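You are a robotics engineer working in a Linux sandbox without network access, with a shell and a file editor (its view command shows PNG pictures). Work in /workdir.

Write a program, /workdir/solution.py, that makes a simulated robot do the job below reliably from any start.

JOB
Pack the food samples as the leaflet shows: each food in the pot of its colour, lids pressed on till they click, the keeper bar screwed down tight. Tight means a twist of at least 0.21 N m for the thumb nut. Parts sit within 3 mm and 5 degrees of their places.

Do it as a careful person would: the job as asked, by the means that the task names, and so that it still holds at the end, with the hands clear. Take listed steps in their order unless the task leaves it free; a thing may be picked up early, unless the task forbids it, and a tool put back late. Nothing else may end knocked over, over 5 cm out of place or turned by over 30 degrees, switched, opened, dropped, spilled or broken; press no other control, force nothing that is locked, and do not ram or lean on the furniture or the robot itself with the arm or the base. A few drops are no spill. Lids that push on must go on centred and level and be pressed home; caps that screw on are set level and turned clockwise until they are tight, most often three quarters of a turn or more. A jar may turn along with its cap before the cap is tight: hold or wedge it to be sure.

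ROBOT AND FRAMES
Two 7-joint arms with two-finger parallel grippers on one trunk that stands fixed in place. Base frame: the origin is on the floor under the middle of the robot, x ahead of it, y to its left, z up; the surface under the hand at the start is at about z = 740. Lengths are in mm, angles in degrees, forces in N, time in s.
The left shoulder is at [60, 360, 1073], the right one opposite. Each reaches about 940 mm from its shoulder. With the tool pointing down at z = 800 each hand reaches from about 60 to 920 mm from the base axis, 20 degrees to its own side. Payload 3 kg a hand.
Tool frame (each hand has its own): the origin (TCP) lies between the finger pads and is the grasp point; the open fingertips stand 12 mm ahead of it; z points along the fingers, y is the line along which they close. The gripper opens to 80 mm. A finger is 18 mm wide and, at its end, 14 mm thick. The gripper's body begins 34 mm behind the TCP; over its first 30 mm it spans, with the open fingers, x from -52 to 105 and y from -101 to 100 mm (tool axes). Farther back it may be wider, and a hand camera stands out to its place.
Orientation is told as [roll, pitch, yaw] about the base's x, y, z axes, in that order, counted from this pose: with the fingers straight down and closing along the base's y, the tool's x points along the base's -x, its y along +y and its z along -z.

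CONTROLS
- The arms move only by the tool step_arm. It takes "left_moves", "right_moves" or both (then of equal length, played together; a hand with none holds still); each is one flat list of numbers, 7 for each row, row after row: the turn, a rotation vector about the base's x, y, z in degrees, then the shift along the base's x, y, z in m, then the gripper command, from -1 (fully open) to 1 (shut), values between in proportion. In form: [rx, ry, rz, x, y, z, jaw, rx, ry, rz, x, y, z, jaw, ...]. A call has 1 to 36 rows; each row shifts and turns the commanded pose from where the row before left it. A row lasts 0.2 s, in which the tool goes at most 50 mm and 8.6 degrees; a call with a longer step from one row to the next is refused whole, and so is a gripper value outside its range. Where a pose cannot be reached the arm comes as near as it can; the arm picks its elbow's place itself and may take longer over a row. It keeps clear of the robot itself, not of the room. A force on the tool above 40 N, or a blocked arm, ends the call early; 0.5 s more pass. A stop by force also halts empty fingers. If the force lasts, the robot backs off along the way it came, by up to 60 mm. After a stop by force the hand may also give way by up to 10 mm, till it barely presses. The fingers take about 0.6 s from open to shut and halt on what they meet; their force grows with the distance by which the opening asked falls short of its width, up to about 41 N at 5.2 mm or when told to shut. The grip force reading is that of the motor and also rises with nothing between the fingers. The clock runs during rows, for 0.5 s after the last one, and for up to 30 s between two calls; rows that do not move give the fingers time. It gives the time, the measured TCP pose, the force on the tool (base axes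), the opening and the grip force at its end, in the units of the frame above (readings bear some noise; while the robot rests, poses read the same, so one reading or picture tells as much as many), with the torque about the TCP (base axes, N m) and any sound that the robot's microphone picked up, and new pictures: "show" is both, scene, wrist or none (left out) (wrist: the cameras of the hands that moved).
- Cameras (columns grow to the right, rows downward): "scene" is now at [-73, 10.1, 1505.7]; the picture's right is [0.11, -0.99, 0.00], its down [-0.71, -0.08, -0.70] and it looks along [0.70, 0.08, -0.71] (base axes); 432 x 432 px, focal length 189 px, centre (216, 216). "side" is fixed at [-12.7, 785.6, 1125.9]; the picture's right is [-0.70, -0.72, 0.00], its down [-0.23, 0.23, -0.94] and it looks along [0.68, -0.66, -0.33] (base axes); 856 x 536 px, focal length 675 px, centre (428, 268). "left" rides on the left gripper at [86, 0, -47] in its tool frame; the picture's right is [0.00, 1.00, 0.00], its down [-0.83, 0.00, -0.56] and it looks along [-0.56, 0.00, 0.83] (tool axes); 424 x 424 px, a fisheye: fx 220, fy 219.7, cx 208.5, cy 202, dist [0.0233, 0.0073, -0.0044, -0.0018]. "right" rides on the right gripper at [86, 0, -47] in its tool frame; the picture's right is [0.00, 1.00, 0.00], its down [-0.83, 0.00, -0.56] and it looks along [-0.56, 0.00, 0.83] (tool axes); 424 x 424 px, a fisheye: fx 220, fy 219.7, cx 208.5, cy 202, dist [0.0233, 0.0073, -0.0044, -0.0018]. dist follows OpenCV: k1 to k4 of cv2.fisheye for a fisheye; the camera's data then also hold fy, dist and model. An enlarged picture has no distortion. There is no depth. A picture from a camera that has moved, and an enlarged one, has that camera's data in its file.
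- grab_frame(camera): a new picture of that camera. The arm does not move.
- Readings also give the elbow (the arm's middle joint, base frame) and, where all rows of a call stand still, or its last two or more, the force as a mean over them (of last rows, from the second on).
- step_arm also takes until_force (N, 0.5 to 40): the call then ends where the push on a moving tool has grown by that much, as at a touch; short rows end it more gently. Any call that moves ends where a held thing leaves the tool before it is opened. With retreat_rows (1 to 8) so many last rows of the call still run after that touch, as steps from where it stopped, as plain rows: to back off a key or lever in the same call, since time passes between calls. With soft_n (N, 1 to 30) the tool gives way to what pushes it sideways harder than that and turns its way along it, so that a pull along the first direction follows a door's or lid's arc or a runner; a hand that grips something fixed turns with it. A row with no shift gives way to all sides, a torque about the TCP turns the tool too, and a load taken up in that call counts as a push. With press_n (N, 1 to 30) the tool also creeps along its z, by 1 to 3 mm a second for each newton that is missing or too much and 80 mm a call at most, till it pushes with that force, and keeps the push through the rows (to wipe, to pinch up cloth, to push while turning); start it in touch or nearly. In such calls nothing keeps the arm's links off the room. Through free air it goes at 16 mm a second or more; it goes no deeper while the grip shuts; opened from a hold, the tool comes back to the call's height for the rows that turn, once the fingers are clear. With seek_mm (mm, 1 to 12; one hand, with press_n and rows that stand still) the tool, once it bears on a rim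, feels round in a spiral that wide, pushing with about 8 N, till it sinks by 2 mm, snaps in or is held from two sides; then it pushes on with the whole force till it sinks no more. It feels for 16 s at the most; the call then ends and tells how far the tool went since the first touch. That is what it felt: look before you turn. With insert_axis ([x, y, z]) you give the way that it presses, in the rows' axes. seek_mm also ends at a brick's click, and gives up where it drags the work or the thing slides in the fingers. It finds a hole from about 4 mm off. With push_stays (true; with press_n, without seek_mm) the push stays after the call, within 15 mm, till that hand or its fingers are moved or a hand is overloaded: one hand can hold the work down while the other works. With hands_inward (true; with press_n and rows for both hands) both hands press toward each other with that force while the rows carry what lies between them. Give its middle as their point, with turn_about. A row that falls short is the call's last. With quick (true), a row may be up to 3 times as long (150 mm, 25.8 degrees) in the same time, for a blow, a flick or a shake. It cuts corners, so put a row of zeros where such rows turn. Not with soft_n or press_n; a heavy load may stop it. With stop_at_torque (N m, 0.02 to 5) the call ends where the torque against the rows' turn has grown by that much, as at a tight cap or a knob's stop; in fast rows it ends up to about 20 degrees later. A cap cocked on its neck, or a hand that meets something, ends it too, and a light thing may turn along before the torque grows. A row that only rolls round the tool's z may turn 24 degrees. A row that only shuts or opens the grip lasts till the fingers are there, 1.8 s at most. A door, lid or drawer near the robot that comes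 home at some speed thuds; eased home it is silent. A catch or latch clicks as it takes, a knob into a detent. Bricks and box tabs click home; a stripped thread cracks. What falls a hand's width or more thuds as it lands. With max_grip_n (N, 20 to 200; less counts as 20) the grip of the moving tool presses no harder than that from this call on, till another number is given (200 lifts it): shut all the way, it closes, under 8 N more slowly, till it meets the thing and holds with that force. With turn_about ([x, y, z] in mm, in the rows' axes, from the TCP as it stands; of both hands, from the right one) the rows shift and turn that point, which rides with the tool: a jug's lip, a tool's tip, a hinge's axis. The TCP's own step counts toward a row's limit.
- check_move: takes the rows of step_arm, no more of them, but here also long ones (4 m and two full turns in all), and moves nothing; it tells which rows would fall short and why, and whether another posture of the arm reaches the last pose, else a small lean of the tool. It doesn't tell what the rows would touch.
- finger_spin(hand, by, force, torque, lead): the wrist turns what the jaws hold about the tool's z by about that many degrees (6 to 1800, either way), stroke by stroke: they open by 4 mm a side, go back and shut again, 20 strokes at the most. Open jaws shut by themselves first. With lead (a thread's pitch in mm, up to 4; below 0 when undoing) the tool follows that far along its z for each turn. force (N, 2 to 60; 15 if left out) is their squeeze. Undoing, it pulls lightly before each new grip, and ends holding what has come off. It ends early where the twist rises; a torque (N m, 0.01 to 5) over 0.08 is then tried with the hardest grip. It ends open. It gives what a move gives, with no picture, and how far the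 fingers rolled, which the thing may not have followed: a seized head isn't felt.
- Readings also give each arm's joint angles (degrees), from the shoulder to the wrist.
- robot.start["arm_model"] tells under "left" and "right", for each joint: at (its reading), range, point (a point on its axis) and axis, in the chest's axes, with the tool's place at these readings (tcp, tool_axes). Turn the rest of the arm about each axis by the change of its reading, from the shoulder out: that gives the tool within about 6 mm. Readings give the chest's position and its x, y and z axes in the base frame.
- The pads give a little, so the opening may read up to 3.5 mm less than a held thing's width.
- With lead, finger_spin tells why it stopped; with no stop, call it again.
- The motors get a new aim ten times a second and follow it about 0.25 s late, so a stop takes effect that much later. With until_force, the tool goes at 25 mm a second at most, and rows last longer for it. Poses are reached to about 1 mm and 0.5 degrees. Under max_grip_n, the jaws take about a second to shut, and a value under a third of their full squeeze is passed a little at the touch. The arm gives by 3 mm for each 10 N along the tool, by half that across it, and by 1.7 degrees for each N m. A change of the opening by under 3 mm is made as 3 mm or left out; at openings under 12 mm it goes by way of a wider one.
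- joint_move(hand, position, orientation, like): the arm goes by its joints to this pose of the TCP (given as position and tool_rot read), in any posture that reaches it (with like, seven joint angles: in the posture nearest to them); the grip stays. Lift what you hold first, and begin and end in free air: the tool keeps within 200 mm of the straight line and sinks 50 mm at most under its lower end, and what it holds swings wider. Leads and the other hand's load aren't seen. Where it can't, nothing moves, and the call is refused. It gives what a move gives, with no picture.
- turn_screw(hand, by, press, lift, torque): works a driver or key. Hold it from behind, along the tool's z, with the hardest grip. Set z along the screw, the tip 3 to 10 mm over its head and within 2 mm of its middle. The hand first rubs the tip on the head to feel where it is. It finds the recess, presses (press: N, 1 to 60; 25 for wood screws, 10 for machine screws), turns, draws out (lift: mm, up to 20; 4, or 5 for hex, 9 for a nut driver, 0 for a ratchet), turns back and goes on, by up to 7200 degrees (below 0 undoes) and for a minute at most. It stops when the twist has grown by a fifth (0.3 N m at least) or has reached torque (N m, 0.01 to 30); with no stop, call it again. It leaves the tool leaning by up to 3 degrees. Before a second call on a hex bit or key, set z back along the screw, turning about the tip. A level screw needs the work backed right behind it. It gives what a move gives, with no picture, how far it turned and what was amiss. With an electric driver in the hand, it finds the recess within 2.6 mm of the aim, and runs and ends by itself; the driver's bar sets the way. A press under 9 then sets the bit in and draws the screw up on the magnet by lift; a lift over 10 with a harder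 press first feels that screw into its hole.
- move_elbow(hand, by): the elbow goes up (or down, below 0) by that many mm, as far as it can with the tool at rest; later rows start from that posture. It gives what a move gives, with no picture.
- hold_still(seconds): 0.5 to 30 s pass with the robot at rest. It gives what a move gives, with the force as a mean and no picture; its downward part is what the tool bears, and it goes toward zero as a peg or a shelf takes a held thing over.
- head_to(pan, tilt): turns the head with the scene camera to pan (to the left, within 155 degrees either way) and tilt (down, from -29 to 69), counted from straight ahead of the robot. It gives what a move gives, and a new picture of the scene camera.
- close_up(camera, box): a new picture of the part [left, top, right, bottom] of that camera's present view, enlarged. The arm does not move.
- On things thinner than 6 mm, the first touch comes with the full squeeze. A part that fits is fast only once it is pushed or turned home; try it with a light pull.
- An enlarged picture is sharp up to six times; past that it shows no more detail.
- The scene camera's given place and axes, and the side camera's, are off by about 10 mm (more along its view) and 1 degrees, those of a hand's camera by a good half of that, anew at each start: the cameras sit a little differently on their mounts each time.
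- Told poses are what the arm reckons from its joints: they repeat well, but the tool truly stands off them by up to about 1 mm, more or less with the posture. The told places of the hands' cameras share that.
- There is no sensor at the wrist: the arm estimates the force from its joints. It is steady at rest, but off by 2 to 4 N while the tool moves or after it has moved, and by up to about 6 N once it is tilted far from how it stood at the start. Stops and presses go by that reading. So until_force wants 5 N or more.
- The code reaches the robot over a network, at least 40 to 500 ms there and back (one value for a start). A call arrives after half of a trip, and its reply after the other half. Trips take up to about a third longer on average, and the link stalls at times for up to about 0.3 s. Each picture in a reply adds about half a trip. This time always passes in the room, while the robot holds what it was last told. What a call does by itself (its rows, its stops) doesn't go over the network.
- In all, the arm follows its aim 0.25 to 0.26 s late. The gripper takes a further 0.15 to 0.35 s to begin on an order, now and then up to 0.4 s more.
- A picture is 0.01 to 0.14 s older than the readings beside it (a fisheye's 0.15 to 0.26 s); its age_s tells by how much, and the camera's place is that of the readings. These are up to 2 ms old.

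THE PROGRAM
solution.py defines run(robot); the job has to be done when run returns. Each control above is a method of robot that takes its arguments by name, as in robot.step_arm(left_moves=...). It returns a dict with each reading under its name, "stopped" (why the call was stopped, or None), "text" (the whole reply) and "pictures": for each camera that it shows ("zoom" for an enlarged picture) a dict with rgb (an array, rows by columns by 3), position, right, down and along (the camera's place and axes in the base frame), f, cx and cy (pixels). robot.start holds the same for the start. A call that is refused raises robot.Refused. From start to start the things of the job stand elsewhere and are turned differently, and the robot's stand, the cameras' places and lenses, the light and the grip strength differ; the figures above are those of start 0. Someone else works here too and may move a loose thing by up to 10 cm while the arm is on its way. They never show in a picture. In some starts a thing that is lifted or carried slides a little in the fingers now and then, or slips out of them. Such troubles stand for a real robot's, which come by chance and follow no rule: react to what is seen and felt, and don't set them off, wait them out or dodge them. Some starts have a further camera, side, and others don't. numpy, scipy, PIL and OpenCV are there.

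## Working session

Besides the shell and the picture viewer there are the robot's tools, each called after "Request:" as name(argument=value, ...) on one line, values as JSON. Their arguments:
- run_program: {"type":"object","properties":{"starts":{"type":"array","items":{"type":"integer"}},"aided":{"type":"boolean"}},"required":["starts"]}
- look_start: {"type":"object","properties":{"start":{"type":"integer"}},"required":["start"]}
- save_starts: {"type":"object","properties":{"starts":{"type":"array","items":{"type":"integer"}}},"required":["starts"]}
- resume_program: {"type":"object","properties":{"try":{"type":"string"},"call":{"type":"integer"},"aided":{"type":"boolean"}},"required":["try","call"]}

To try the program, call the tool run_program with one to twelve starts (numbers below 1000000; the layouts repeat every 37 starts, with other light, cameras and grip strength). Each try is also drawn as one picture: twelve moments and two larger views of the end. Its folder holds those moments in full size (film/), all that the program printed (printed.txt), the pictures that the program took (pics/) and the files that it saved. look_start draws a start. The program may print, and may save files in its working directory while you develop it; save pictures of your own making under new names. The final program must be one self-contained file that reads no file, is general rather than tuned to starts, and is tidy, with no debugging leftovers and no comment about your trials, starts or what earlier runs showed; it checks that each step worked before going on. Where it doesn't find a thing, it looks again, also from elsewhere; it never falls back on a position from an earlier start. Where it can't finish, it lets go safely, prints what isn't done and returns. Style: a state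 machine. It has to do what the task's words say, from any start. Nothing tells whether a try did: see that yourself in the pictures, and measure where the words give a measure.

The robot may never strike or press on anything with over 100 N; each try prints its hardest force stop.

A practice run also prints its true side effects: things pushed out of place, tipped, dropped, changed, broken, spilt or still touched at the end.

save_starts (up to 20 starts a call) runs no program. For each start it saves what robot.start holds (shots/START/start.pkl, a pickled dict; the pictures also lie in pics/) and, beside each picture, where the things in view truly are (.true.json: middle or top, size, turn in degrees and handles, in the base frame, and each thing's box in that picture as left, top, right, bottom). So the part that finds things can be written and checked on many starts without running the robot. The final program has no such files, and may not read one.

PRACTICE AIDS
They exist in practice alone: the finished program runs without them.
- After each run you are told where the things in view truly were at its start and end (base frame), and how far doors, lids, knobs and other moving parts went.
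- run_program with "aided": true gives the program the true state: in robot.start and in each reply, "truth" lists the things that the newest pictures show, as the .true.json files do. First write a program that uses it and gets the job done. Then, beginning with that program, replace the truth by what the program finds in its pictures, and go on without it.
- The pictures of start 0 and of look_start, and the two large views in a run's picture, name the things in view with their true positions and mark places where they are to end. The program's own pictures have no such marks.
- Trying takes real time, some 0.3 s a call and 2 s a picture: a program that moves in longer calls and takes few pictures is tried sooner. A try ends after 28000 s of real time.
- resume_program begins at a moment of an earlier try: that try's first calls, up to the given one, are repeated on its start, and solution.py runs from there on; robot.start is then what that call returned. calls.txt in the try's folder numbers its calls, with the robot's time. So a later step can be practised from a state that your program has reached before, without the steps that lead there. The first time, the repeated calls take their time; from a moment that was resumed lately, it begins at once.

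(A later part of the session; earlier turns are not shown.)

```bash
cd /workdir; cat src/a_head.py src/b_arm.py
```

```text
"""Pack the food samples as the leaflet shows.

Order of work: six pots into the carrier, each food into the pot of its colour, six lids,
the keeper bar, the thumb nut.  Lengths are in mm, angles in degrees, forces in N.
"""
from collections import namedtuple
from dataclasses import dataclass, field, replace
from enum import Enum, auto

import cv2
import numpy as np
from scipy.optimize import least_squares
from scipy.spatial.transform import Rotation

TABLE = 740.0
UP = np.array([0.0, 0.0, 1.0])


class Trouble(Exception):
    """A step did not work out; the job recovers and tries it again."""


# ---------------------------------------------------------------- geometry

def turn(yaw, pitch=0.0):
    """Rotation by pitch about y, then by yaw about z."""
    a, b = np.radians([yaw, pitch])
    ca, sa, cb, sb = np.cos(a), np.sin(a), np.cos(b), np.sin(b)
    return np.array([[ca * cb, -sa, ca * sb], [sa * cb, ca, sa * sb], [-sb, 0.0, cb]])


def wrap(angle, period=360.0):
    return (angle + period / 2) % period - period / 2


def unit(vectors):
    return vectors / np.maximum(np.linalg.norm(vectors, axis=-1, keepdims=True), 1e-9)


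def apart(a, b):
    """Horizontal distance."""
    return float(np.hypot(a[0] - b[0], a[1] - b[1]))


def lattice(*axes):
    return np.stack(np.meshgrid(*axes, indexing="ij"), -1).reshape(-1, len(axes)).astype(float)


def spread(reach, step):
    count = int(round(reach / step))
    return np.arange(-count, count + 1) * step


def ring(radius, z, count=32, centre=(0.0, 0.0)):
    a = (np.arange(count) + 0.5) * 2 * np.pi / count
    return np.stack([centre[0] + radius * np.cos(a), centre[1] + radius * np.sin(a),
                     np.full(count, float(z))], 1)


def ring_edge(radius, z, count=32, centre=(0.0, 0.0)):
    """Rows of (point, tangent) along a level circle."""
    points = ring(radius, z, count, centre)
    return np.hstack([points, np.cross(UP, points - [*centre, z]) / radius])


def line_edge(a, b, count):
    """Rows of (point, tangent) along a straight edge."""
    a, b = np.array(a, float), np.array(b, float)
    share = (np.arange(count)[:, None] + 0.5) / count
    return np.hstack([a + share * (b - a), np.tile(unit(b - a), (count, 1))])


@dataclass(frozen=True, eq=False)
class Frame:
    """A place and its axes."""
    p: np.ndarray
    axes: np.ndarray

    @staticmethod
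    def at(x, y, z, yaw=0.0, pitch=0.0):
        return Frame(np.array([x, y, z], float), turn(yaw, pitch))

    @property
    def yaw(self):
        return float(np.degrees(np.arctan2(-self.axes[0, 1], self.axes[1, 1])))

    def out(self, points):
        return np.asarray(points, float) @ self.axes.T + self.p

    def into(self, points):
        return (np.asarray(points, float) - self.p) @ self.axes

    def moved(self, shift):
        return Frame(self.p + shift, self.axes)

    def __matmul__(self, inner):
        return Frame(self.out(inner.p), self.axes @ inner.axes)

    def inverse(self):
        return Frame(-self.p @ self.axes, self.axes.T)


# ---------------------------------------------------------------- arms

FINGERS_DOWN = np.diag([-1.0, 1.0, -1.0])
FINGERTIP = 12.5        # ahead of the TCP
CAMERA = (86, 0, -47)   # in the tool frame
STRETCH = 709.0         # farthest the wrist's middle is sent from the shoulder
TOUCH = 8.0             # force at which a feeling move ends
SURVEY_HEIGHT = TABLE + 320
BODY_BOXES = [((-21, -101, -100), (21, 101, -34)), ((-32, -101, -100), (32, 101, -56)),
              ((-53, -40, -100), (0, 40, -43)), ((0, -18, -110), (70, 18, -60)),
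              ((68, -20, -110), (107, 20, -44)), ((-55, -55, -270), (55, 55, -100))]


def finger_boxes(gap):
    """Boxes (low corner, high corner) round both fingers, in the tool frame."""
    boxes = []
    for half, inner, outer, back, front in ((9, 0, 14, -9, FINGERTIP), (10, 2, 21, -20, -9),
                                            (11, 4, 28, -36, -20)):
        boxes.append(((-half, gap / 2 + inner, back), (half, gap / 2 + outer, front)))
        boxes.append(((-half, -gap / 2 - outer, back), (half, -gap / 2 - inner, front)))
    return boxes


@dataclass(frozen=True, eq=False)
class Pose:
    """A pose of the tool.  Lean tips the fingers toward the camera's side and keeps the jaws level."""
    p: np.ndarray
    yaw: float = 0.0
    lean: float = 0.0

    @property
    def frame(self):
        return Frame(self.p, turn(self.yaw, self.lean) @ FINGERS_DOWN)

    def raised(self, by):
        return replace(self, p=self.p + by * UP)

    def at_height(self, z):
        return self.raised(z - self.p[2])

    def backed(self, by):
        return replace(self, p=self.frame.out([0, 0, -by]))

    def steps_to(self, goal, stride, swing=8.0):
        count = int(np.ceil(max(np.linalg.norm(goal.p - self.p) / stride,
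                                np.hypot(goal.yaw - self.yaw, goal.lean - self.lean) / swing, 1)))
        return [Pose(self.p + s * (goal.p - self.p), self.yaw + s * (goal.yaw - self.yaw),
                     self.lean + s * (goal.lean - self.lean)) for s in np.arange(1, count + 1) / count]


class Arm:
    """One arm: its reach, its moves and its camera."""

    def __init__(self, robot, side):
        self.robot, self.side, self.reply = robot, side, robot.start
        model = robot.start["arm_model"][side]
        self.shoulder = (np.array(robot.start["chest position"])
                         + np.array(model["point"][0]) @ np.array(robot.start["chest axes"]))
        self.sense = -np.sign(np.dot(model["axis"][6], model["tool_axes"][2]))     # of the last joint
        self.roll_range = np.sort(self.sense * np.array(model["range"][6])) + [14, -14]
        self.rest = Pose(np.array([380.0, np.copysign(620.0, self.shoulder[1]), SURVEY_HEIGHT]))
        self.lens = Lens()
        self.opening = min(self.gap, 80.0)
        self.sounds = ""

    def reading(self, name):
        return self.reply[f"{self.side}_{name}"]

    @property
    def gap(self):
        return self.reading("finger_gap")

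    @property
    def tool(self):
        """The measured tool frame."""
        axes = Rotation.from_euler("xyz", self.reading("tool_rot"), degrees=True).as_matrix()
        return Frame(np.array(self.reading("position"), float), axes @ FINGERS_DOWN)

    @property
    def pose(self):
        tool = self.tool
        yaw = self.sense * self.reading("joint angles")[6] + self.bearing(tool.p)
        return Pose(tool.p, yaw + wrap(tool.yaw - yaw), np.degrees(np.arctan2(tool.axes[2, 0], -tool.axes[2, 2])))

    def bearing(self, point):
        return float(np.degrees(np.arctan2(point[1] - self.shoulder[1], point[0] - self.shoulder[0])))

    def roll(self, pose):
        """Turn of the last joint at this pose, counted like the yaw."""
        x, y, _ = pose.frame.into(self.shoulder)
        rough = pose.yaw - self.bearing(pose.p)
        return rough + wrap(np.degrees(np.arctan2(y, x)) - rough)

    def reaches(self, pose, spare=0.0):
        x, y, z = pose.frame.into(self.shoulder)
        return (250 < np.hypot(np.hypot(x, y) - 88, z + 207) < STRETCH + spare
                and self.roll_range[0] - spare < self.roll(pose) < self.roll_range[1] + spare)

    def yaws(self, point, first, period):
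        """The yaws first + k * period that the wrist may be able to take at this point."""
        low, high = self.roll_range + self.bearing(point) + [-10, 10]
        return np.arange(low + (first - low) % period, high, period)

    def call(self, control, **options):
        self.reply = getattr(self.robot, control)(**options)
        self.sounds += " ".join(line for line in self.reply["text"].splitlines() if "heard" in line)
        return self.reply

    def send(self, rows, **options):
        """Send rows of turn and shift.  Returns why the arm stopped early, or None."""
        moves = [float(value) for row in rows for value in (*row[:3], *row[3:] / 1000, 1 - self.opening / 40)]
        reply = self.call("step_arm", **{f"{self.side}_moves": moves}, **options)
        if "left the tool" in (reply["stopped"] or ""):
            raise Trouble(f"the {self.side} hand has lost what it held")
        return reply["stopped"] or ("out of reach" if "out of reach" in reply["text"] else None)

    def play(self, poses, **options):
        """Pass through these poses, setting out from where the tool is measured to be."""
        for first in range(0, len(poses), 36):
            frames = [self.tool] + [pose.frame for pose in poses[first:first + 36]]
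            stop = self.send([np.append(Rotation.from_matrix(b.axes @ a.axes.T).as_rotvec(degrees=True), b.p - a.p)
                              for a, b in zip(frames, frames[1:])], **options)
            if stop:
                return stop
        return None

    def go(self, *goals, stride=42.0):
        """Through free air, by way of these poses."""
        poses = []
        for goal in goals:
            poses += (poses[-1] if poses else self.pose).steps_to(goal, stride) + [goal]
        stop = self.play(poses)
        if stop and (self.reply["stopped"] or np.linalg.norm(self.tool.p - goals[-1].p) > 3):
            raise Trouble(f"the {self.side} arm stopped: {stop}")

    def touched(self, stop):
        if stop and not self.reply["stopped"]:
            raise Trouble(f"the {self.side} arm stopped: {stop}")
        return bool(stop)

    def feel(self, goal, force=TOUCH, stride=5.0):
        """Slowly to the goal.  True if something is met on the way."""
        return self.touched(self.play(self.pose.steps_to(goal, stride), until_force=force))

    def settle(self, goal):
        """Feel to the goal and take out what the joints' friction leaves.  True if something is met."""
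        for _ in range(3):
            if self.feel(goal):
                return True
            if apart(goal.p, self.tool.p) < 0.3:
                break
        return False

    def sink(self, depth, stride, **options):
        """Straight down, or up, with no sideways correction.  True if that ends early."""
        count = int(np.ceil(max(abs(depth) / stride, 1)))
        return self.touched(self.send([np.array([0, 0, 0, 0, 0, -depth / count])] * count, **options))

    def jaws(self, opening, **options):
        self.opening = float(np.clip(opening, 0, 80))
        self.send(np.zeros((1, 6)), **options)

    def look(self):
        self.send(np.zeros((2, 6)), show="wrist")
        return View(self.reply["pictures"][self.side], self.lens, self.tool, self.gap)
```

```bash
cd /workdir; cat src/c_view.py src/d_shapes.py
```

```text
# ---------------------------------------------------------------- pictures

TABLE_COLOUR = np.array([164.0, 155.0, 140.0], np.float32)
FISHEYE_RADIUS = 228
TINTS = {       # ranges of hue, saturation and value, with the table balanced to TABLE_COLOUR
    "red": ((-25, 11), (0.3, 1), (35, 999)), "inside red": ((-15, 10), (0.4, 1), (25, 130)),
    "orange": ((11, 31), (0.45, 1), (130, 999)), "inside orange": ((12, 29), (0.6, 1), (58, 150)),
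    "brown": ((5, 35), (0.27, 1), (12, 145)), "inside brown": ((5, 35), (0.3, 1), (8, 58)),
    "yellow": ((35, 66), (0.3, 1), (90, 999)), "inside yellow": ((32, 52), (0.5, 1), (40, 150)),
    "green": ((70, 165), (0.22, 1), (40, 999)), "inside green": ((95, 160), (0.3, 1), (20, 110)),
    "white": ((-40, 320), (0, 0.095), (160, 999)), "inside white": ((-40, 320), (0, 0.11), (50, 128)),
    "rim red": ((-15, 10), (0.4, 1), (50, 999)), "rim orange": ((12, 30), (0.58, 1), (80, 999)),
    "rim brown": ((5, 35), (0.25, 0.56), (35, 125)), "rim yellow": ((35, 56), (0.5, 1), (80, 999)),
    "rim green": ((95, 160), (0.3, 1), (40, 999)), "rim white": ((-40, 320), (0, 0.085), (100, 999)),
    "blue": ((200, 235), (0.38, 1), (70, 999)), "brass": ((28, 62), (0.3, 1), (50, 999)),
    "rice": ((-30, 200), (0, 0.115), (140, 999)), "slate": ((190, 260), (0.08, 0.5), (25, 135)),
    "table": ((21, 53), (0.09, 0.22), (80, 999))}


def tinted(rgb, colour):
    hsv = cv2.cvtColor(np.ascontiguousarray(rgb, np.float32).reshape(-1, 1, 3), cv2.COLOR_RGB2HSV)[:, 0]
    hsv[:, 0] = (hsv[:, 0] + 40) % 360 - 40
    low, high = np.array(TINTS[colour]).T
    return ((hsv >= low) & (hsv <= high)).all(1).reshape(rgb.shape[:-1])


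@dataclass
class Lens:
    """What has been learnt about a camera: mounting error and colour cast."""
    error: np.ndarray = field(default_factory=lambda: np.zeros(7))   # shift, turn, focal %
    gain: np.ndarray = None


class View:
    """A picture of a hand camera, with the means to measure in it."""

    def __init__(self, picture, lens, tool, gap):
        self.lens, self.tool, self.gap = lens, tool, gap
        self.raw = picture["rgb"].astype(np.float32)
        left, _, right = np.linalg.svd(np.stack([picture[k] for k in ("right", "down", "along")], 1))
        self.told = Frame(np.array(picture["position"], float), left @ right)
        self.focal = np.array([picture["f"], picture.get("fy", picture["f"])])
        self.centre = np.array([picture["cx"], picture["cy"]]) - 0.5
        self.bend = np.array(picture["dist"], float)
        self.refresh()

    def mount(self, error):
        self.eye = self.told @ Frame(error[:3], Rotation.from_rotvec(error[3:6], degrees=True).as_matrix())
        self.scale = self.focal * (1 + error[6] / 100)

    def refresh(self):
        """Take up the lens's present data and mask what the hand itself hides."""
        self.mount(self.lens.error)
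        self.clear = np.zeros(self.raw.shape[:2], np.uint8)
        cv2.circle(self.clear, tuple(int(c) for c in self.centre), FISHEYE_RADIUS, 1, -1)
        self.clear[:3] = self.clear[:, :3] = self.clear[:, -3:] = 0
        for low, high in finger_boxes(self.gap):
            self.hide(self.tool.out(lattice(*zip(low, high))))
        body = self.project(self.tool.out(lattice([21], np.linspace(-130, 130, 27), [-33])))
        height, width = self.clear.shape
        cv2.fillPoly(self.clear, [np.vstack([body, [width, height], [0, height]]).astype(np.int32)], 0)
        self.rgb = self.raw if self.lens.gain is None else self.raw * self.lens.gain
        self.smooth, self.tensors = cv2.GaussianBlur(self.rgb, (0, 0), 0.7), {}
        rgb, seen = self.colours(lattice(np.arange(500, 900, 10), self.eye.p[1] + spread(250, 10), [TABLE]))
        table = rgb[seen & tinted(rgb, "table"), 0]
        if self.lens.gain is not None and len(table) > 100:
            exposure = float(np.clip(np.median(table) / TABLE_COLOUR[0], 0.7, 1.4))
            self.rgb, self.smooth = self.rgb / exposure, self.smooth / exposure

    def paint(self, mask, cloud, value):
        """Fill in the outline of a convex body, with a narrow margin."""
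        hull = cv2.convexHull(self.project(cloud).round().astype(np.int32))
        cv2.fillConvexPoly(mask, hull, value)
        cv2.polylines(mask, [hull], True, value, 3)

    def hide(self, cloud):
        self.paint(self.clear, cloud, 0)

    def project(self, points):
        q = self.eye.into(points)
        r = np.maximum(np.hypot(q[..., 0], q[..., 1]), 1e-9)
        angle = np.minimum(np.arctan2(r, q[..., 2]), 1.45)
        square, k = angle * angle, self.bend
        bent = angle * (1 + square * (k[0] + square * (k[1] + square * (k[2] + square * k[3]))))
        return q[..., :2] * (bent / r)[..., None] * self.scale + self.centre

    @staticmethod
    def read(image, pixels, mode=cv2.INTER_LINEAR):
        grid = pixels.astype(np.float32).reshape(len(pixels), -1, 2)
        return cv2.remap(image, grid, None, mode).reshape(pixels.shape[:-1] + image.shape[2:])

    def sees(self, pixels):
        return self.read(self.clear, pixels, cv2.INTER_NEAREST) > 0

    def shows(self, cloud):
        """Whether this body is near and in plain sight."""
        return self.sees(self.project(cloud)).all() and np.linalg.norm(cloud.mean(0) - self.eye.p) < 450

    def colours(self, points):
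        """Colours at these points, and whether each is in sight."""
        pixels = self.project(points)
        return self.read(self.smooth, pixels), self.sees(pixels)

    def directions(self, points, tangents):
        """Pixels of edge points, with the directions along and across the edge."""
        pixels = self.project(points)
        along = unit(self.project(points + 0.3 * tangents) - pixels)
        return pixels, along, along[:, ::-1] * [1, -1]

    def edge_score(self, points, tangents, shifts, blur):
        """For each shift: how well the picture's edges back these points, and how many are seen."""
        if blur not in self.tensors:
            gy, gx = np.gradient(cv2.GaussianBlur(self.rgb, (0, 0), blur) * blur, axis=(0, 1))
            self.tensors[blur] = np.dstack([(gx * gx).sum(2), (gx * gy).sum(2), (gy * gy).sum(2)])
        _, _, across = self.directions(points, tangents)
        pixels = self.project(points + shifts[:, None])
        tensor, seen = self.read(self.tensors[blur], pixels), self.sees(pixels)
        power = (tensor * np.stack([across[:, 0] ** 2, 2 * across.prod(1), across[:, 1] ** 2], 1)).sum(2)
        rest = tensor[..., 0] + tensor[..., 2] - power
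        edge = np.maximum(np.sqrt(np.maximum(power, 0)) - 1.5 * np.sqrt(np.maximum(rest, 0)), 0)
        return (edge / (edge + 7.0) * seen).sum(1), seen.sum(1)

    def edges(self, points, tangents, reach):
        """The nearest clear edge across each point: its pixel, normal and contrast (0: unseen)."""
        pixels, along, across = self.directions(points, tangents)
        offsets = spread(reach + 1.25, 0.25)
        line = pixels[:, None] + across[:, None] * offsets[:, None]
        profile = sum(self.read(self.smooth, line + along[:, None] * side) for side in (-1, 0, 1)) / 3
        contrast = np.linalg.norm(profile[:, 6:] - profile[:, :-6], axis=2)
        offsets, rows = offsets[3:-3], np.arange(len(points))
        inner = contrast[:, 2:-2]
        peak = (inner >= contrast[:, 1:-3]) & (inner >= contrast[:, 3:-1])
        weight = peak * np.sqrt(inner) * np.exp(-(offsets[2:-2] / reach) ** 2)
        best = weight.argmax(1) + 2
        a, b, c = (contrast[rows, best + k] for k in (-2, 0, 2))
        fine = np.clip(0.25 * (a - c) / np.minimum(a - 2 * b + c, -1e-6), -0.5, 0.5)
        found = pixels + across * (offsets[best] + fine)[:, None]
        return found, across, np.where(self.sees(pixels), np.maximum(b * peak.any(1), 1e-3), 0.0)


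# ---------------------------------------------------------------- the parts

NO_EDGES = np.zeros((0, 6))
CARRIER_TOP, WELL_FLOOR, POT_FLOOR, POT_RIM = 24.0, 7.0, 11.0, 52.0      # above the table
LID_SEAT, BAR_SEAT, PIN_TOP, STUD_TOP = 43.0, 56.0, 71.0, 84.0
TRAY_FLOOR, BAR_RESTS = 4.0, 12.0
WELLS = {"orange": (82, 46), "brown": (0, 46), "white": (-82, 46),
         "red": (82, -46), "green": (0, -46), "yellow": (-82, -46)}


def lathe(*profile):
    return np.vstack([ring(radius, z, 48) for radius, z in profile])


def lump(length, width, height, power):
    """A rounded box: power 2 is an ellipsoid, higher powers have sharper corners."""
    around, up = np.radians(lattice(np.arange(0, 360, 7.5), np.arange(-82.5, 83, 15))).T
    rays = np.stack([np.cos(up) * np.cos(around), np.cos(up) * np.sin(around), np.sin(up)], 1)
    points = rays / np.linalg.norm(rays, power, axis=1, keepdims=True)
    return (points + UP) * [length / 2, width / 2, height / 2]


def slab(length, width, height):
    return lattice([-length / 2, length / 2], [-width / 2, width / 2], [0, height])


@dataclass(frozen=True, eq=False)
class Shape:
    """The look of a part; its origin lies under its middle."""
    hull: np.ndarray            # points whose convex hull is its silhouette
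    marks: np.ndarray           # edges on its top face
    skin: np.ndarray            # points at which its colour shows
    period: float = 0.0         # turn after which it looks the same; 0 if it is round

    @property
    def size(self):
        return np.ptp(self.hull, axis=0)

    def edges(self, eye, count=56):
        """Its edges as seen from eye, all in its own frame."""
        if not len(self.hull):
            return self.marks
        rays = self.hull - eye
        shadow = rays[:, :2] * (eye[2] / np.maximum(-rays[:, 2:], 1.0))
        loop = self.hull[cv2.convexHull(shadow.astype(np.float32), returnPoints=False).ravel()]
        legs = np.roll(loop, -1, 0) - loop
        lengths = np.linalg.norm(np.cross(legs, unit(loop - eye)), axis=1)
        run = (np.arange(count) + 0.5) / count * lengths.sum()
        leg = np.searchsorted(np.cumsum(lengths), run)
        share = 1 - (np.cumsum(lengths)[leg] - run) / lengths[leg]
        silhouette = np.hstack([loop[leg] + share[:, None] * legs[leg], unit(legs[leg])])
        return np.vstack([silhouette, self.marks])


def carrier_marks():
    z = CARRIER_TOP
    marks = [line_edge((x, -90, z), (x, 90, z), 20) for x in (-125, 125)]
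    for x, y in WELLS.values():
        side = np.sign(y)
        marks += [ring_edge(25.8, z, 28, (x, y)),
                  line_edge((x - 32, side * 75.5, z), (x + 32, side * 75.5, z), 12)]
        marks += [line_edge((end, side * 78, z), (end, side * 91, z), 4) for end in (x - 33.2, x + 33.2)]
    return np.vstack(marks)


def food_shape(hull, period=0.0):
    return Shape(hull, NO_EDGES, ring(0.28 * np.ptp(hull[:, 1]), 0.85 * hull[:, 2].max(), 16), period)


CARRIER = Shape(np.zeros((0, 3)), carrier_marks(), np.zeros((0, 3)), 360)
POT = Shape(lathe((24.9, 1), (24.9, 43.2)), ring_edge(21.5, 45, 40), np.vstack([ring(7, 45, 6), ring(15, 45, 14)]))
LID = Shape(lathe((28.6, 0.8), (28.6, 12.2)), ring_edge(21, 12.2, 40), ring(24.8, 13, 24))
NUT = Shape(lathe((15, 4), (15, 15.5)), ring_edge(4, 16, 14), ring(9.5, 16, 16))
BAR = Shape(slab(220, 54, 10), np.vstack([ring_edge(4.75, 10, 14, (x, 0)) for x in (-41, 0, 41)]),
            lattice(np.arange(-90, 91, 30), [-15, 15], [10]), 180)
FOODS = {"orange": ("carrot", food_shape(lathe((13, 2), (13.3, 20.7)))),
         "brown": ("chicken", food_shape(lump(29.5, 24.8, 23.5, 2.75), 180)),
         "white": ("rice", food_shape(lump(30, 30, 24.7, 2.45))),
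         "red": ("watermelon", food_shape(lump(23.3, 23.3, 22.5, 13), 90)),
         "green": ("chayote", food_shape(lump(23.4, 23.4, 21.5, 12), 90)),
         "yellow": ("corn", food_shape(lathe((15.2, 2.5), (15.2, 19))))}


# ---------------------------------------------------------------- measuring

Fit = namedtuple("Fit", "frame support count")      # support: share of the seen edge points that agree


def edges_of(view, shape, frame):
    local = shape.edges(frame.into(view.eye.p))
    return local[:, :3], frame.out(local[:, :3]), local[:, 3:] @ frame.axes.T


def nudged(frame, change):
    return frame @ Frame(change[:3], Rotation.from_rotvec(change[3:6], degrees=True).as_matrix())


def search(view, shape, guess, reach, turns=(0.0,), depths=(0.0,), blur=1.0):
    """The frame near the guess at which the shape's edges are best backed by the picture."""
    step = 1.2 * blur * np.linalg.norm(guess.p - view.eye.p) / view.focal[0]
    shifts = lattice(spread(reach, step), spread(reach, step), depths)
    shifts = shifts[np.hypot(shifts[:, 0], shifts[:, 1]) < reach + step] @ guess.axes.T
    best, found = -1.0, guess
    for angle in turns:
        frame = Frame(guess.p, guess.axes @ turn(angle))
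        _, points, tangents = edges_of(view, shape, frame)
        score, seen = view.edge_score(points, tangents, shifts, blur)
        score = score / (seen + 0.3 * len(points))
        if score.max() > best:
            best, found = score.max(), frame.moved(shifts[score.argmax()])
    return found


def refine(view, shape, guess, slack, reaches=(2.5, 1.5, 1.5), agree=0.8):
    """Fit the shape's edges to a fraction of a pixel.

    slack: how far it may be off in its own x, y, z, roll, pitch and yaw; 0 keeps that one fixed.
    """
    slack = np.array(slack, float)
    basis, state = np.diag(slack)[slack > 0], np.zeros((slack > 0).sum())
    for reach in reaches:
        local, points, tangents = edges_of(view, shape, nudged(guess, state @ basis))
        found, normals, contrast = view.edges(points, tangents, reach)
        clear = contrast > 5

        def misses(values):
            pixels = view.project(nudged(guess, values @ basis).out(local[clear]))
            return np.concatenate([((pixels - found[clear]) * normals[clear]).sum(1), 0.3 * values])

        result = least_squares(misses, state, loss="cauchy", f_scale=reach / 4, max_nfev=25)
        state = result.x
    count = int((contrast > 0).sum())
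    agreeing = (np.abs(result.fun[:clear.sum()]) < agree).sum()
    return Fit(nudged(guess, state @ basis), agreeing / max(count, 0.3 * len(local)), count)


def calibrate(lens, views, fits):
    """Solve the camera's mounting error from views of the carrier, each with its own fit of it.

    Returns the carrier's frame and the median miss in pixels.
    """
    def carrier(values):
        return Frame.at(values[0], values[1], TABLE, values[2])

    state = np.array([*fits[0].p[:2], fits[0].yaw, *lens.error])
    doubt = np.array([15, 15, 15, 0.7, 0.7, 0.7, 0.4])
    for reach in (2.0, 2.0, 1.5):
        seen = []
        for view, frame in zip(views, fits):
            local, points, tangents = edges_of(view, CARRIER, frame)
            found, normals, contrast = view.edges(points, tangents, reach)
            seen.append([rows[contrast > 8] for rows in (local, found, normals)])

        def misses(values):
            parts = []
            for view, (local, found, normals) in zip(views, seen):
                view.mount(values[3:])
                parts.append(((view.project(carrier(values).out(local)) - found) * normals).sum(1))
            return np.concatenate(parts + [0.6 * values[3:] / doubt])

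        for scale in (4.0, 0.4):
            state = least_squares(misses, state, loss="cauchy", f_scale=scale).x
        miss = float(np.median(np.abs(misses(state))))
        fits = [carrier(state)] * len(views)
    lens.error = state[3:]
    return carrier(state), miss
```

```bash
cd /workdir; cat src/e_bench.py
```

```text
# ---------------------------------------------------------------- what lies on the table

LEAFLET_WIDTH, LEAFLET_HEIGHT, LEAFLET_LEAN = 420.0, 297.0, 31.0
TRAY_SIZE = (238.0, 158.0, 11.0)


def leaflet_point(up, across):
    """A point of the leaflet's face, in the frame of the middle of its lower edge."""
    lean = np.radians(LEAFLET_LEAN)
    return np.stack([up * np.sin(lean), across, 5.5 + up * np.cos(lean)], -1)


LEAFLET = Shape(leaflet_point(*lattice([0, LEAFLET_HEIGHT], [-LEAFLET_WIDTH / 2, LEAFLET_WIDTH / 2]).T),
                NO_EDGES, np.zeros((0, 3)), 360)


class Map:
    """A level grid over a part of the table."""

    def __init__(self, xs, ys, step):
        self.xs, self.ys, self.step = np.arange(*xs, step), np.arange(*ys, step), step

    def points(self, z):
        return lattice(self.xs, self.ys, [z]).reshape(len(self.xs), len(self.ys), 3)

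    def sample(self, view, z, farthest=720):
        points = self.points(z)
        rgb, seen = view.colours(points)
        return rgb, seen & (np.linalg.norm(points - view.eye.p, axis=2) < farthest)

    def mean(self, layer, radius, region, yaw=0.0):
        """At each place, the layer's mean over region(x, y), turned by yaw."""
        offsets = spread(radius, self.step)
        x, y, _ = (lattice(offsets, offsets, [0]) @ turn(yaw)).T
        kernel = region(x, y).reshape(len(offsets), -1).astype(np.float32)
        return cv2.filter2D(layer.astype(np.float32), -1, kernel / kernel.sum(),
                            borderType=cv2.BORDER_CONSTANT)

    def peaks(self, response, count, least, spacing):
        response = response.copy()
        for _ in range(count):
            i, j = np.unravel_index(response.argmax(), response.shape)
            if response[i, j] < least:
                return
            yield self.xs[i], self.ys[j], float(response[i, j])
            cv2.circle(response, (int(j), int(i)), int(spacing / self.step), -1.0, -1)

    def rectangles(self, inside, around, length, width, yaws, count=1, least=0.0):
        """Places (score, x, y, yaw) of a rectangle that is `inside` within and `around` outside."""
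        def depth(x, y):
            return np.maximum(np.abs(x) - length / 2, np.abs(y) - width / 2)

        radius, found = np.hypot(length, width) / 2 + 30, []
        for yaw in yaws:
            response = (self.mean(inside, radius, lambda x, y: (depth(x, y) < 0) & (depth(x, y) > -45), yaw)
                        + self.mean(around, radius, lambda x, y: np.abs(depth(x, y) - 12) < 9, yaw)) / 2
            found += [(score, x, y, yaw) for x, y, score in self.peaks(response, count, least, 80)]
        best = []
        for place in sorted(found, reverse=True):
            if all(apart(place[1:], other[1:]) > 60 for other in best):
                best.append(place)
        return best[:count]


WORK_AREA = Map((250, 1250), (-650, 850), 4.0)
TABLE_MIDDLE = Map((520, 820), (-400, 600), 10.0)


def table_colour(views):
    """The commonest colour in the middle of the table."""
    pixels = np.vstack([rgb[seen] for rgb, seen in (TABLE_MIDDLE.sample(v, TABLE, 600) for v in views)])
    colour = np.percentile(pixels, 60, axis=0)
    for margin in (0.2, 0.12, 0.1):
        colour = np.median(pixels[np.abs(pixels / colour - 1).max(1) < margin], 0)
    return colour


def bare_table(views):
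    """Where any of these views shows the bare table, and where none of them does."""
    bare = covered = False
    for view in views:
        rgb, seen = WORK_AREA.sample(view, TABLE + 3)
        bare = bare | (seen & tinted(rgb, "table") & (rgb[..., 0] < 1.14 * TABLE_COLOUR[0]))
        covered = covered | seen
    return bare, covered & ~bare


def label_match(view, carrier):
    """What share of the labels shows in the colours of the wells, were the carrier to lie like this."""
    hits = []
    for colour, (x, y) in WELLS.items():
        rgb, seen = view.colours(carrier.out(lattice(x + spread(28, 7), np.sign(y) * np.array([79, 84, 89]),
                                                     [CARRIER_TOP])))
        hits += list(tinted(rgb, colour) & seen)
    return np.mean(hits)


def fit_empty_carrier(view, guess, reach):
    """For a camera that is not calibrated yet: the height and tilt are left free as well."""
    frame = search(view, CARRIER, guess, reach, (-3, 0, 3), spread(18, 6), 2.0)
    return refine(view, CARRIER, frame, (10, 10, 10, 1, 1, 3), (4, 2.5, 1.5, 1.5))


def find_carrier(views):
    """The carrier's frame, from views that may be taken from afar; None if they do not show it."""
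    best, found = 0.2, None
    for view in views:
        rgb, seen = WORK_AREA.sample(view, TABLE + CARRIER_TOP, 560)
        slate = seen & tinted(rgb, "slate")
        for _, x, y, yaw in WORK_AREA.rectangles(slate, seen & ~slate, 250, 170, range(0, 180, 6), 1, 0.6):
            fit = fit_empty_carrier(view, Frame.at(x, y, TABLE, yaw), 20)
            for frame in (fit.frame, fit.frame @ Frame.at(0, 0, 0, 180)):
                score = fit.support * label_match(view, frame)
                if score > best:
                    best, found = score, Frame.at(*frame.p[:2], TABLE, frame.yaw)
    return found


def find_leaflet(views, bare, covered):
    """The frame of the middle of the leaflet's lower edge, x pointing away from its face."""
    def plate(x, y):
        return (x > 0) & (x < 130) & (np.abs(y) < LEAFLET_WIDTH / 2)

    def margin(x, y):
        return (x > -25) & (x < 100) & (np.abs(y) < LEAFLET_WIDTH / 2 + 30) & ~plate(x, y)

    places = []
    for yaw in spread(36, 3):
        response = WORK_AREA.mean(covered, 270, plate, yaw) + WORK_AREA.mean(bare, 270, margin, yaw)
        places += [(score, x, y, yaw) for x, y, score in WORK_AREA.peaks(response, 1, 1.35, 0)]
    if not places:
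        return None
    _, x, y, yaw = max(places)
    shifts, best = lattice(spread(18, 2), spread(18, 2), [0]), []
    for frame in (Frame.at(x, y, TABLE, yaw + angle) for angle in spread(3, 1)):
        score = sum(view.edge_score(*edges_of(view, LEAFLET, frame)[1:], shifts, 1.0)[0] for view in views)
        best.append((score.max(), frame.moved(shifts[score.argmax()])))
    return max(best, key=lambda entry: entry[0])[1]


def within(frame, points, length, width):
    local = frame.into(points)
    return (np.abs(local[..., 0]) < length / 2) & (np.abs(local[..., 1]) < width / 2)


def solid(shape):
    """Points over a part's sides and top, to test the hand's clearance against."""
    length, width, height = shape.size[0], shape.size[1], shape.hull[:, 2].max()
    if shape is BAR:
        return lattice(np.linspace(-110, 110, 23), np.linspace(-27, 27, 5), [-8, height])
    radius = max(length, width) / 2 * (1.25 if shape.period == 90 else 1.0)
    height += 1.8 * (shape is POT)
    levels = np.arange(height, 2, -13)
    return np.vstack([ring(radius, z, int(radius)) for z in levels] + [ring(radius / 2, height, 8)])


@dataclass(eq=False)
class Part:
    name: str
    kind: str                   # pot, food, lid, bar or nut
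    shape: Shape
    tint: str
    frame: Frame = None         # None while it is not known where it is
    seen_from: float = np.inf   # distance of the camera that gave the frame
    seated: bool = False

    @property
    def radius(self):
        return self.shape.size[1] / 2

    @property
    def height(self):
        return self.shape.hull[:, 2].max()

    @property
    def roughness(self):
        """By how many pixels its outline may miss that of its shape."""
        return 1.3 if self.kind == "food" else 0.8

    def track(self, view, guess, reach, turns=(0.0,)):
        """Fit it near the guess by its edges alone."""
        pixel = np.linalg.norm(guess.p + self.height * UP - view.eye.p) / view.focal[0]
        return refine(view, self.shape, search(view, self.shape, guess, reach, turns),
                      (5, 5, 0, 0, 0, 8 * bool(self.shape.period)), agree=self.roughness * max(1.0, 0.7 / pixel))

    def track_in_hand(self, view, held, enough):
        """Fit it in the tool frame, near where it was held: it may have slid or swung between the pads."""
        slack = (3, 3, 3, 0, 0, 0) if self.kind == "food" else (3, 0.3, 3, 0, 3, 0)
        best = None
        for x, z, pitch in sorted(lattice([0, -4, 4], [0, 3, 6, 9], [0, -7, 7]), key=lambda v: np.abs(v).sum()):
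            fit = refine(view, self.shape, view.tool @ Frame.at(x, 0, z, 0, pitch) @ held, slack,
                         agree=1.5 * self.roughness)
            best = fit if best is None or fit.support > best.support else best
            if best.support >= enough:
                break
        return best._replace(frame=view.tool.inverse() @ best.frame)


Sighting = namedtuple("Sighting", "score name frame distance")


class Bench:
    """Where everything is, as far as the cameras have shown."""

    def __init__(self):
        self.carrier = self.leaflet = self.tray = None
        self.stood = []         # places at which things have stood, so there is table under them
        self.pots = {c: Part(f"{c} pot", "pot", POT, f"inside {c}") for c in WELLS}
        self.foods = {c: Part(name, "food", shape, "rice" if c == "white" else c)
                      for c, (name, shape) in FOODS.items()}
        self.lids = [Part("lid", "lid", LID, "blue") for _ in WELLS]
        self.bar = Part("keeper bar", "bar", BAR, "white")
        self.nut = Part("thumb nut", "nut", NUT, "brass")
        self.parts = [*self.pots.values(), *self.foods.values(), *self.lids, self.bar, self.nut]

    def find_furniture(self, views):
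        bare, covered = bare_table(views)
        self.leaflet = find_leaflet(views, bare, covered) or self.leaflet
        points = WORK_AREA.points(TABLE)
        other = within(self.carrier, points, 250, 188)
        if self.leaflet:
            other |= within(self.leaflet @ Frame.at(250, 0, 0), points, 500, LEAFLET_WIDTH + 60)
        for _, x, y, yaw in WORK_AREA.rectangles(covered & ~other, bare, *TRAY_SIZE[:2], range(0, 180, 3), 1, 0.75):
            self.tray = Frame.at(x, y, TABLE, yaw)

    def loaded_carrier(self, view, frame):
        """The carrier's shape, with the edges of it and of its load that show were it at this frame."""
        eye, covered, marks = frame.into(view.eye.p), np.zeros_like(view.clear), []

        def uncovered(edges):
            return edges[view.read(covered, view.project(frame.out(edges[:, :3])), cv2.INTER_NEAREST) == 0]

        load = [(part, self.carrier.inverse() @ part.frame) for part in self.parts
                if part.seated and part.kind != "food"]
        for part, seat in sorted(load, key=lambda entry: (-round(entry[1].p[2]), apart(entry[1].p, eye))):
            edges = part.shape.marks if part.kind == "pot" else part.shape.edges(seat.into(eye))
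            marks.append(uncovered(np.hstack([seat.out(edges[:, :3]), edges[:, 3:] @ seat.axes.T])))
            view.paint(covered, (frame @ seat).out(part.shape.hull), 1)
        return replace(CARRIER, marks=np.vstack(marks + [uncovered(CARRIER.marks)]))

    def locate_carrier(self, view):
        """Measure the carrier anew, also if it has been moved; its load goes along.  False if it is not seen."""
        for reach, swing, blur in ((4, 1, 1.5), (24, 6, 1.5), (112, 36, 3.0)):
            frame = search(view, self.loaded_carrier(view, self.carrier), self.carrier, reach,
                           spread(swing, blur), blur=blur)
            shape = self.loaded_carrier(view, frame)
            fit = refine(view, shape, search(view, shape, frame, 2 * blur, (-1, 0, 1)),
                         (5, 5, 0, 0, 0, 3), (3, 1.5, 1.5))
            note("carrier", reach, fit.frame.p - self.carrier.p, fit.frame.yaw - self.carrier.yaw, fit.support, fit.count, label_match(view, fit.frame))
            if fit.support > 0.55 and fit.count > 60:
                for part in self.parts:
                    if part.seated:
                        part.frame = fit.frame @ (self.carrier.inverse() @ part.frame)
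                self.carrier = fit.frame
                return True
        return False

    @staticmethod
    def filled(view, pot):
        """Whether something brighter than its wall lies in the pot; None if the view does not tell."""
        floor = pot.frame.out(np.vstack([ring(radius, 25, 12) for radius in (4, 8, 12)]))
        mouth = pot.frame.out([0, 0, 45])
        crossing = floor + (view.eye.p - floor) * ((mouth[2] - floor[:, 2:]) / (view.eye.p[2] - floor[:, 2:]))
        (inside, seen), (wall, _), (rim, _) = (
            view.colours(points) for points in (floor, pot.frame.out(POT.skin), pot.frame.out(ring(23.1, 45))))
        seen &= np.linalg.norm(crossing - mouth, axis=1) < 19.5
        if seen.sum() < 5:
            return None
        contrast = np.percentile(inside[seen].max(1), 70) - np.percentile(wall.max(1), 25)
        note("filled", pot.name, contrast / np.median(rim.max(1)), seen.sum())
        return bool(contrast > 0.16 * np.median(rim.max(1)))

    def floor(self, part, x, y):
        """Height of what a loose part rests on at this place."""
        if part.kind == "bar":
            return TABLE + BAR_RESTS
        if self.tray and within(self.tray, [x, y, TABLE], TRAY_SIZE[0] - 30, TRAY_SIZE[1] - 30):
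            return TABLE + TRAY_FLOOR
        return TABLE

    def bare_spots(self):
        """Places on the table top: they lie among those at which things have stood."""
        region = cv2.convexHull(np.array(self.stood, np.float32)[:, :2].copy())
        return [spot for spot in lattice(np.arange(300, 950, 30), np.arange(-500, 750, 30), [TABLE])
                if cv2.pointPolygonTest(region, (spot[0], spot[1]), False) >= 0]

    def off_limits(self, part, point):
        return (within(self.carrier, point, 250 + part.radius, 188 + part.radius)
                or bool(self.leaflet and within(self.leaflet @ Frame.at(400, 0, 0), point, 800, LEAFLET_WIDTH)))

    def likeness(self, view, part, frame):
        """How well the colours in and round the part's outline suit it, from 0 to 1."""
        rgb, seen = view.colours(frame.out(part.shape.skin))
        if seen.mean() < 0.4:
            return 0.0
        share, own = tinted(rgb, part.tint)[seen].mean(), np.median(rgb[seen], 0)
        if part.kind == "pot":
            rim, _ = view.colours(frame.out(ring(23.1, 45)))
            near = np.linalg.norm(frame.p - view.eye.p) < 260
            return max(share * np.clip(4 * (np.median(rim.max(1)) / own.max() - 1), 0, 1),
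                       near * tinted(rim, part.tint.replace("inside", "rim")).mean() * 0.8)
        if part.kind == "nut":
            hole, _ = view.colours(frame.out([[0, 0, 15.0]]))
            share *= 1.0 if hole.max() < 0.85 * own.max() else 0.3
        _, points, _ = edges_of(view, replace(part.shape, marks=NO_EDGES), frame)
        middle = frame.out([0, 0, part.height / 2])
        rgb, seen = view.colours(points + 6 * unit(points - middle) * [1, 1, 0.5])
        pale = part.tint in ("white", "rice")
        same = np.linalg.norm(rgb - own, axis=1) < 16 if pale else tinted(rgb, part.tint)
        return share * np.clip(1.25 - 2 * (same & seen).mean(), 0, 1)

    def measure(self, view, part, guess, reach):
        """The part's frame near the guess, and how sure that is, from 0 to 1."""
        shape = part.shape
        turns = spread(shape.period / 2, 9)[1:] if part.kind == "food" and shape.period else (0.0,)
        fit = part.track(view, guess, reach, spread(4, 2) if shape is BAR else turns)
        return fit.frame, float(fit.support * self.likeness(view, part, fit.frame))

    @staticmethod
    def candidates(area, part, mask, seen):
        """Places (x, y, yaw) at which the mask of the part's colour has about its size."""
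        if part.kind == "bar":
            return [place[1:] for place in area.rectangles(mask, seen & ~mask, 220, 54, range(0, 180, 6), 2, 0.75)]
        inner, outer = {"pot": (0, 20), "lid": (20, 28)}.get(part.kind, (0, 12))
        response = (area.mean(mask, outer, lambda x, y: (np.hypot(x, y) >= inner) & (np.hypot(x, y) < outer))
                    - area.mean(mask, outer + 24, lambda x, y: np.abs(np.hypot(x, y) - outer - 17) < 6) * 0.8)
        return [(x, y, 0.0) for x, y, _ in area.peaks(response, 10, 0.3, 2.4 * outer)]

    def sightings(self, view, parts):
        """Every place in this view that looks like one of these parts."""
        x, y, z = view.eye.p
        farthest = min(2.2 * (z - TABLE), 560)
        area = Map((x - farthest, x + farthest), (y - farthest, y + farthest), 3.0)
        explained, found = np.zeros_like(view.clear), []
        if self.leaflet:
            view.paint(explained, self.leaflet.out(LEAFLET.hull), 1)
        for kind, level in (("pot", 45), ("lid", 11), ("bar", 20), ("nut", 12), ("food", 17)):
            rgb, seen = area.sample(view, TABLE + level, farthest)
            seen &= view.read(explained, view.project(area.points(TABLE + level)), cv2.INTER_NEAREST) == 0
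            for part in {part.name: part for part in parts if part.kind == kind}.values():
                for u, v, yaw in self.candidates(area, part, seen & tinted(rgb, part.tint), seen):
                    if self.off_limits(part, [u, v, TABLE]):
                        continue
                    frame, score = self.measure(view, part, Frame.at(u, v, self.floor(part, u, v), yaw), 11)
                    score *= 0.7 if kind == "food" and frame.p[2] == TABLE else 1.0
                    if score > 0.25:
                        found.append(Sighting(score, part.name, frame, np.linalg.norm(frame.p - view.eye.p)))
                    if score > 0.55 and kind != "food":
                        view.paint(explained, frame.out(part.shape.hull), 1)
        return found

    def update(self, views, held=None):
        """Take up where these views show the loose parts to be."""
        loose = [part for part in self.parts if not part.seated and part is not held]
        groups = []
        for sighting in sorted((s for view in views for s in self.sightings(view, loose)), key=lambda s: -s.score):
            group = next((g for g in groups if g[0].name == sighting.name
                          and apart(g[0].frame.p, sighting.frame.p) < 14), None)
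            groups.append([sighting]) if group is None else group.append(sighting)
        ranked = sorted((max(group, key=lambda s: s.score / s.distance)._replace(
            score=group[0].score + 0.2 * sum(s.score for s in group[1:])) for group in groups), key=lambda s: -s.score)

        def stays(part):
            return [s for s in ranked if s.name == part.name and apart(s.frame.p, part.frame.p) < 20]

        def gone(part):
            return not stays(part) and any(view.shows(part.frame.out(part.shape.hull)) for view in views)

        unknown = [part for part in loose if part.frame is None]
        moved = [part for part in loose if part.frame is not None and gone(part)]
        for part in loose:
            if part.frame is not None and stays(part) and stays(part)[0].score > 0.45:
                best = stays(part)[0]
                if best.distance < part.seen_from or apart(best.frame.p, part.frame.p) > 8:
                    part.frame, part.seen_from = best.frame, best.distance
        for sighting in ranked:
            part = next((p for p in moved * (sighting.score > 0.6) + unknown if p.name == sighting.name), None)
            if part and not any(apart(other.frame.p, sighting.frame.p) < 0.8 * (other.radius + part.radius)
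                                for other in loose if other.frame is not None and other not in moved):
                part.frame, part.seen_from = sighting.frame, sighting.distance
                (moved if part in moved else unknown).remove(part)

    def obstacles(self, *without):
        """Points over everything that stands on the table, but for these parts."""
        posts = [lattice([x], [0], np.arange(top, CARRIER_TOP, -6)) + ring(4, 0, 6)[:, None]
                 for x, top in ((-41, PIN_TOP), (0, STUD_TOP), (41, PIN_TOP))]
        clouds = [self.carrier.out(post.reshape(-1, 3)) for post in posts]
        clouds.append(self.carrier.out(lattice(spread(125, 12.5), spread(94, 11.75), [CARRIER_TOP])))
        if self.leaflet:
            face = leaflet_point(*lattice(np.arange(0, LEAFLET_HEIGHT + 25, 13), spread(LEAFLET_WIDTH / 2 + 7, 15.5)).T)
            stand = lattice(np.arange(20, 170, 20), [-LEAFLET_WIDTH / 2 - 7, LEAFLET_WIDTH / 2 + 7], [6])
            clouds.append(self.leaflet.out(np.vstack([face, stand]) - [7, 0, 0]))
        if self.tray:
            rim = lattice(spread(TRAY_SIZE[0] / 2, 11.9), spread(TRAY_SIZE[1] / 2, 11.28), [TRAY_SIZE[2]])
            clouds.append(self.tray.out(rim[(np.abs(rim[:, :2]) > np.array(TRAY_SIZE[:2]) / 2 - 3).any(1)]))
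        clouds += [part.frame.out(solid(part.shape)) for part in self.parts
                   if part.frame is not None and part not in without]
        return np.vstack(clouds)
```

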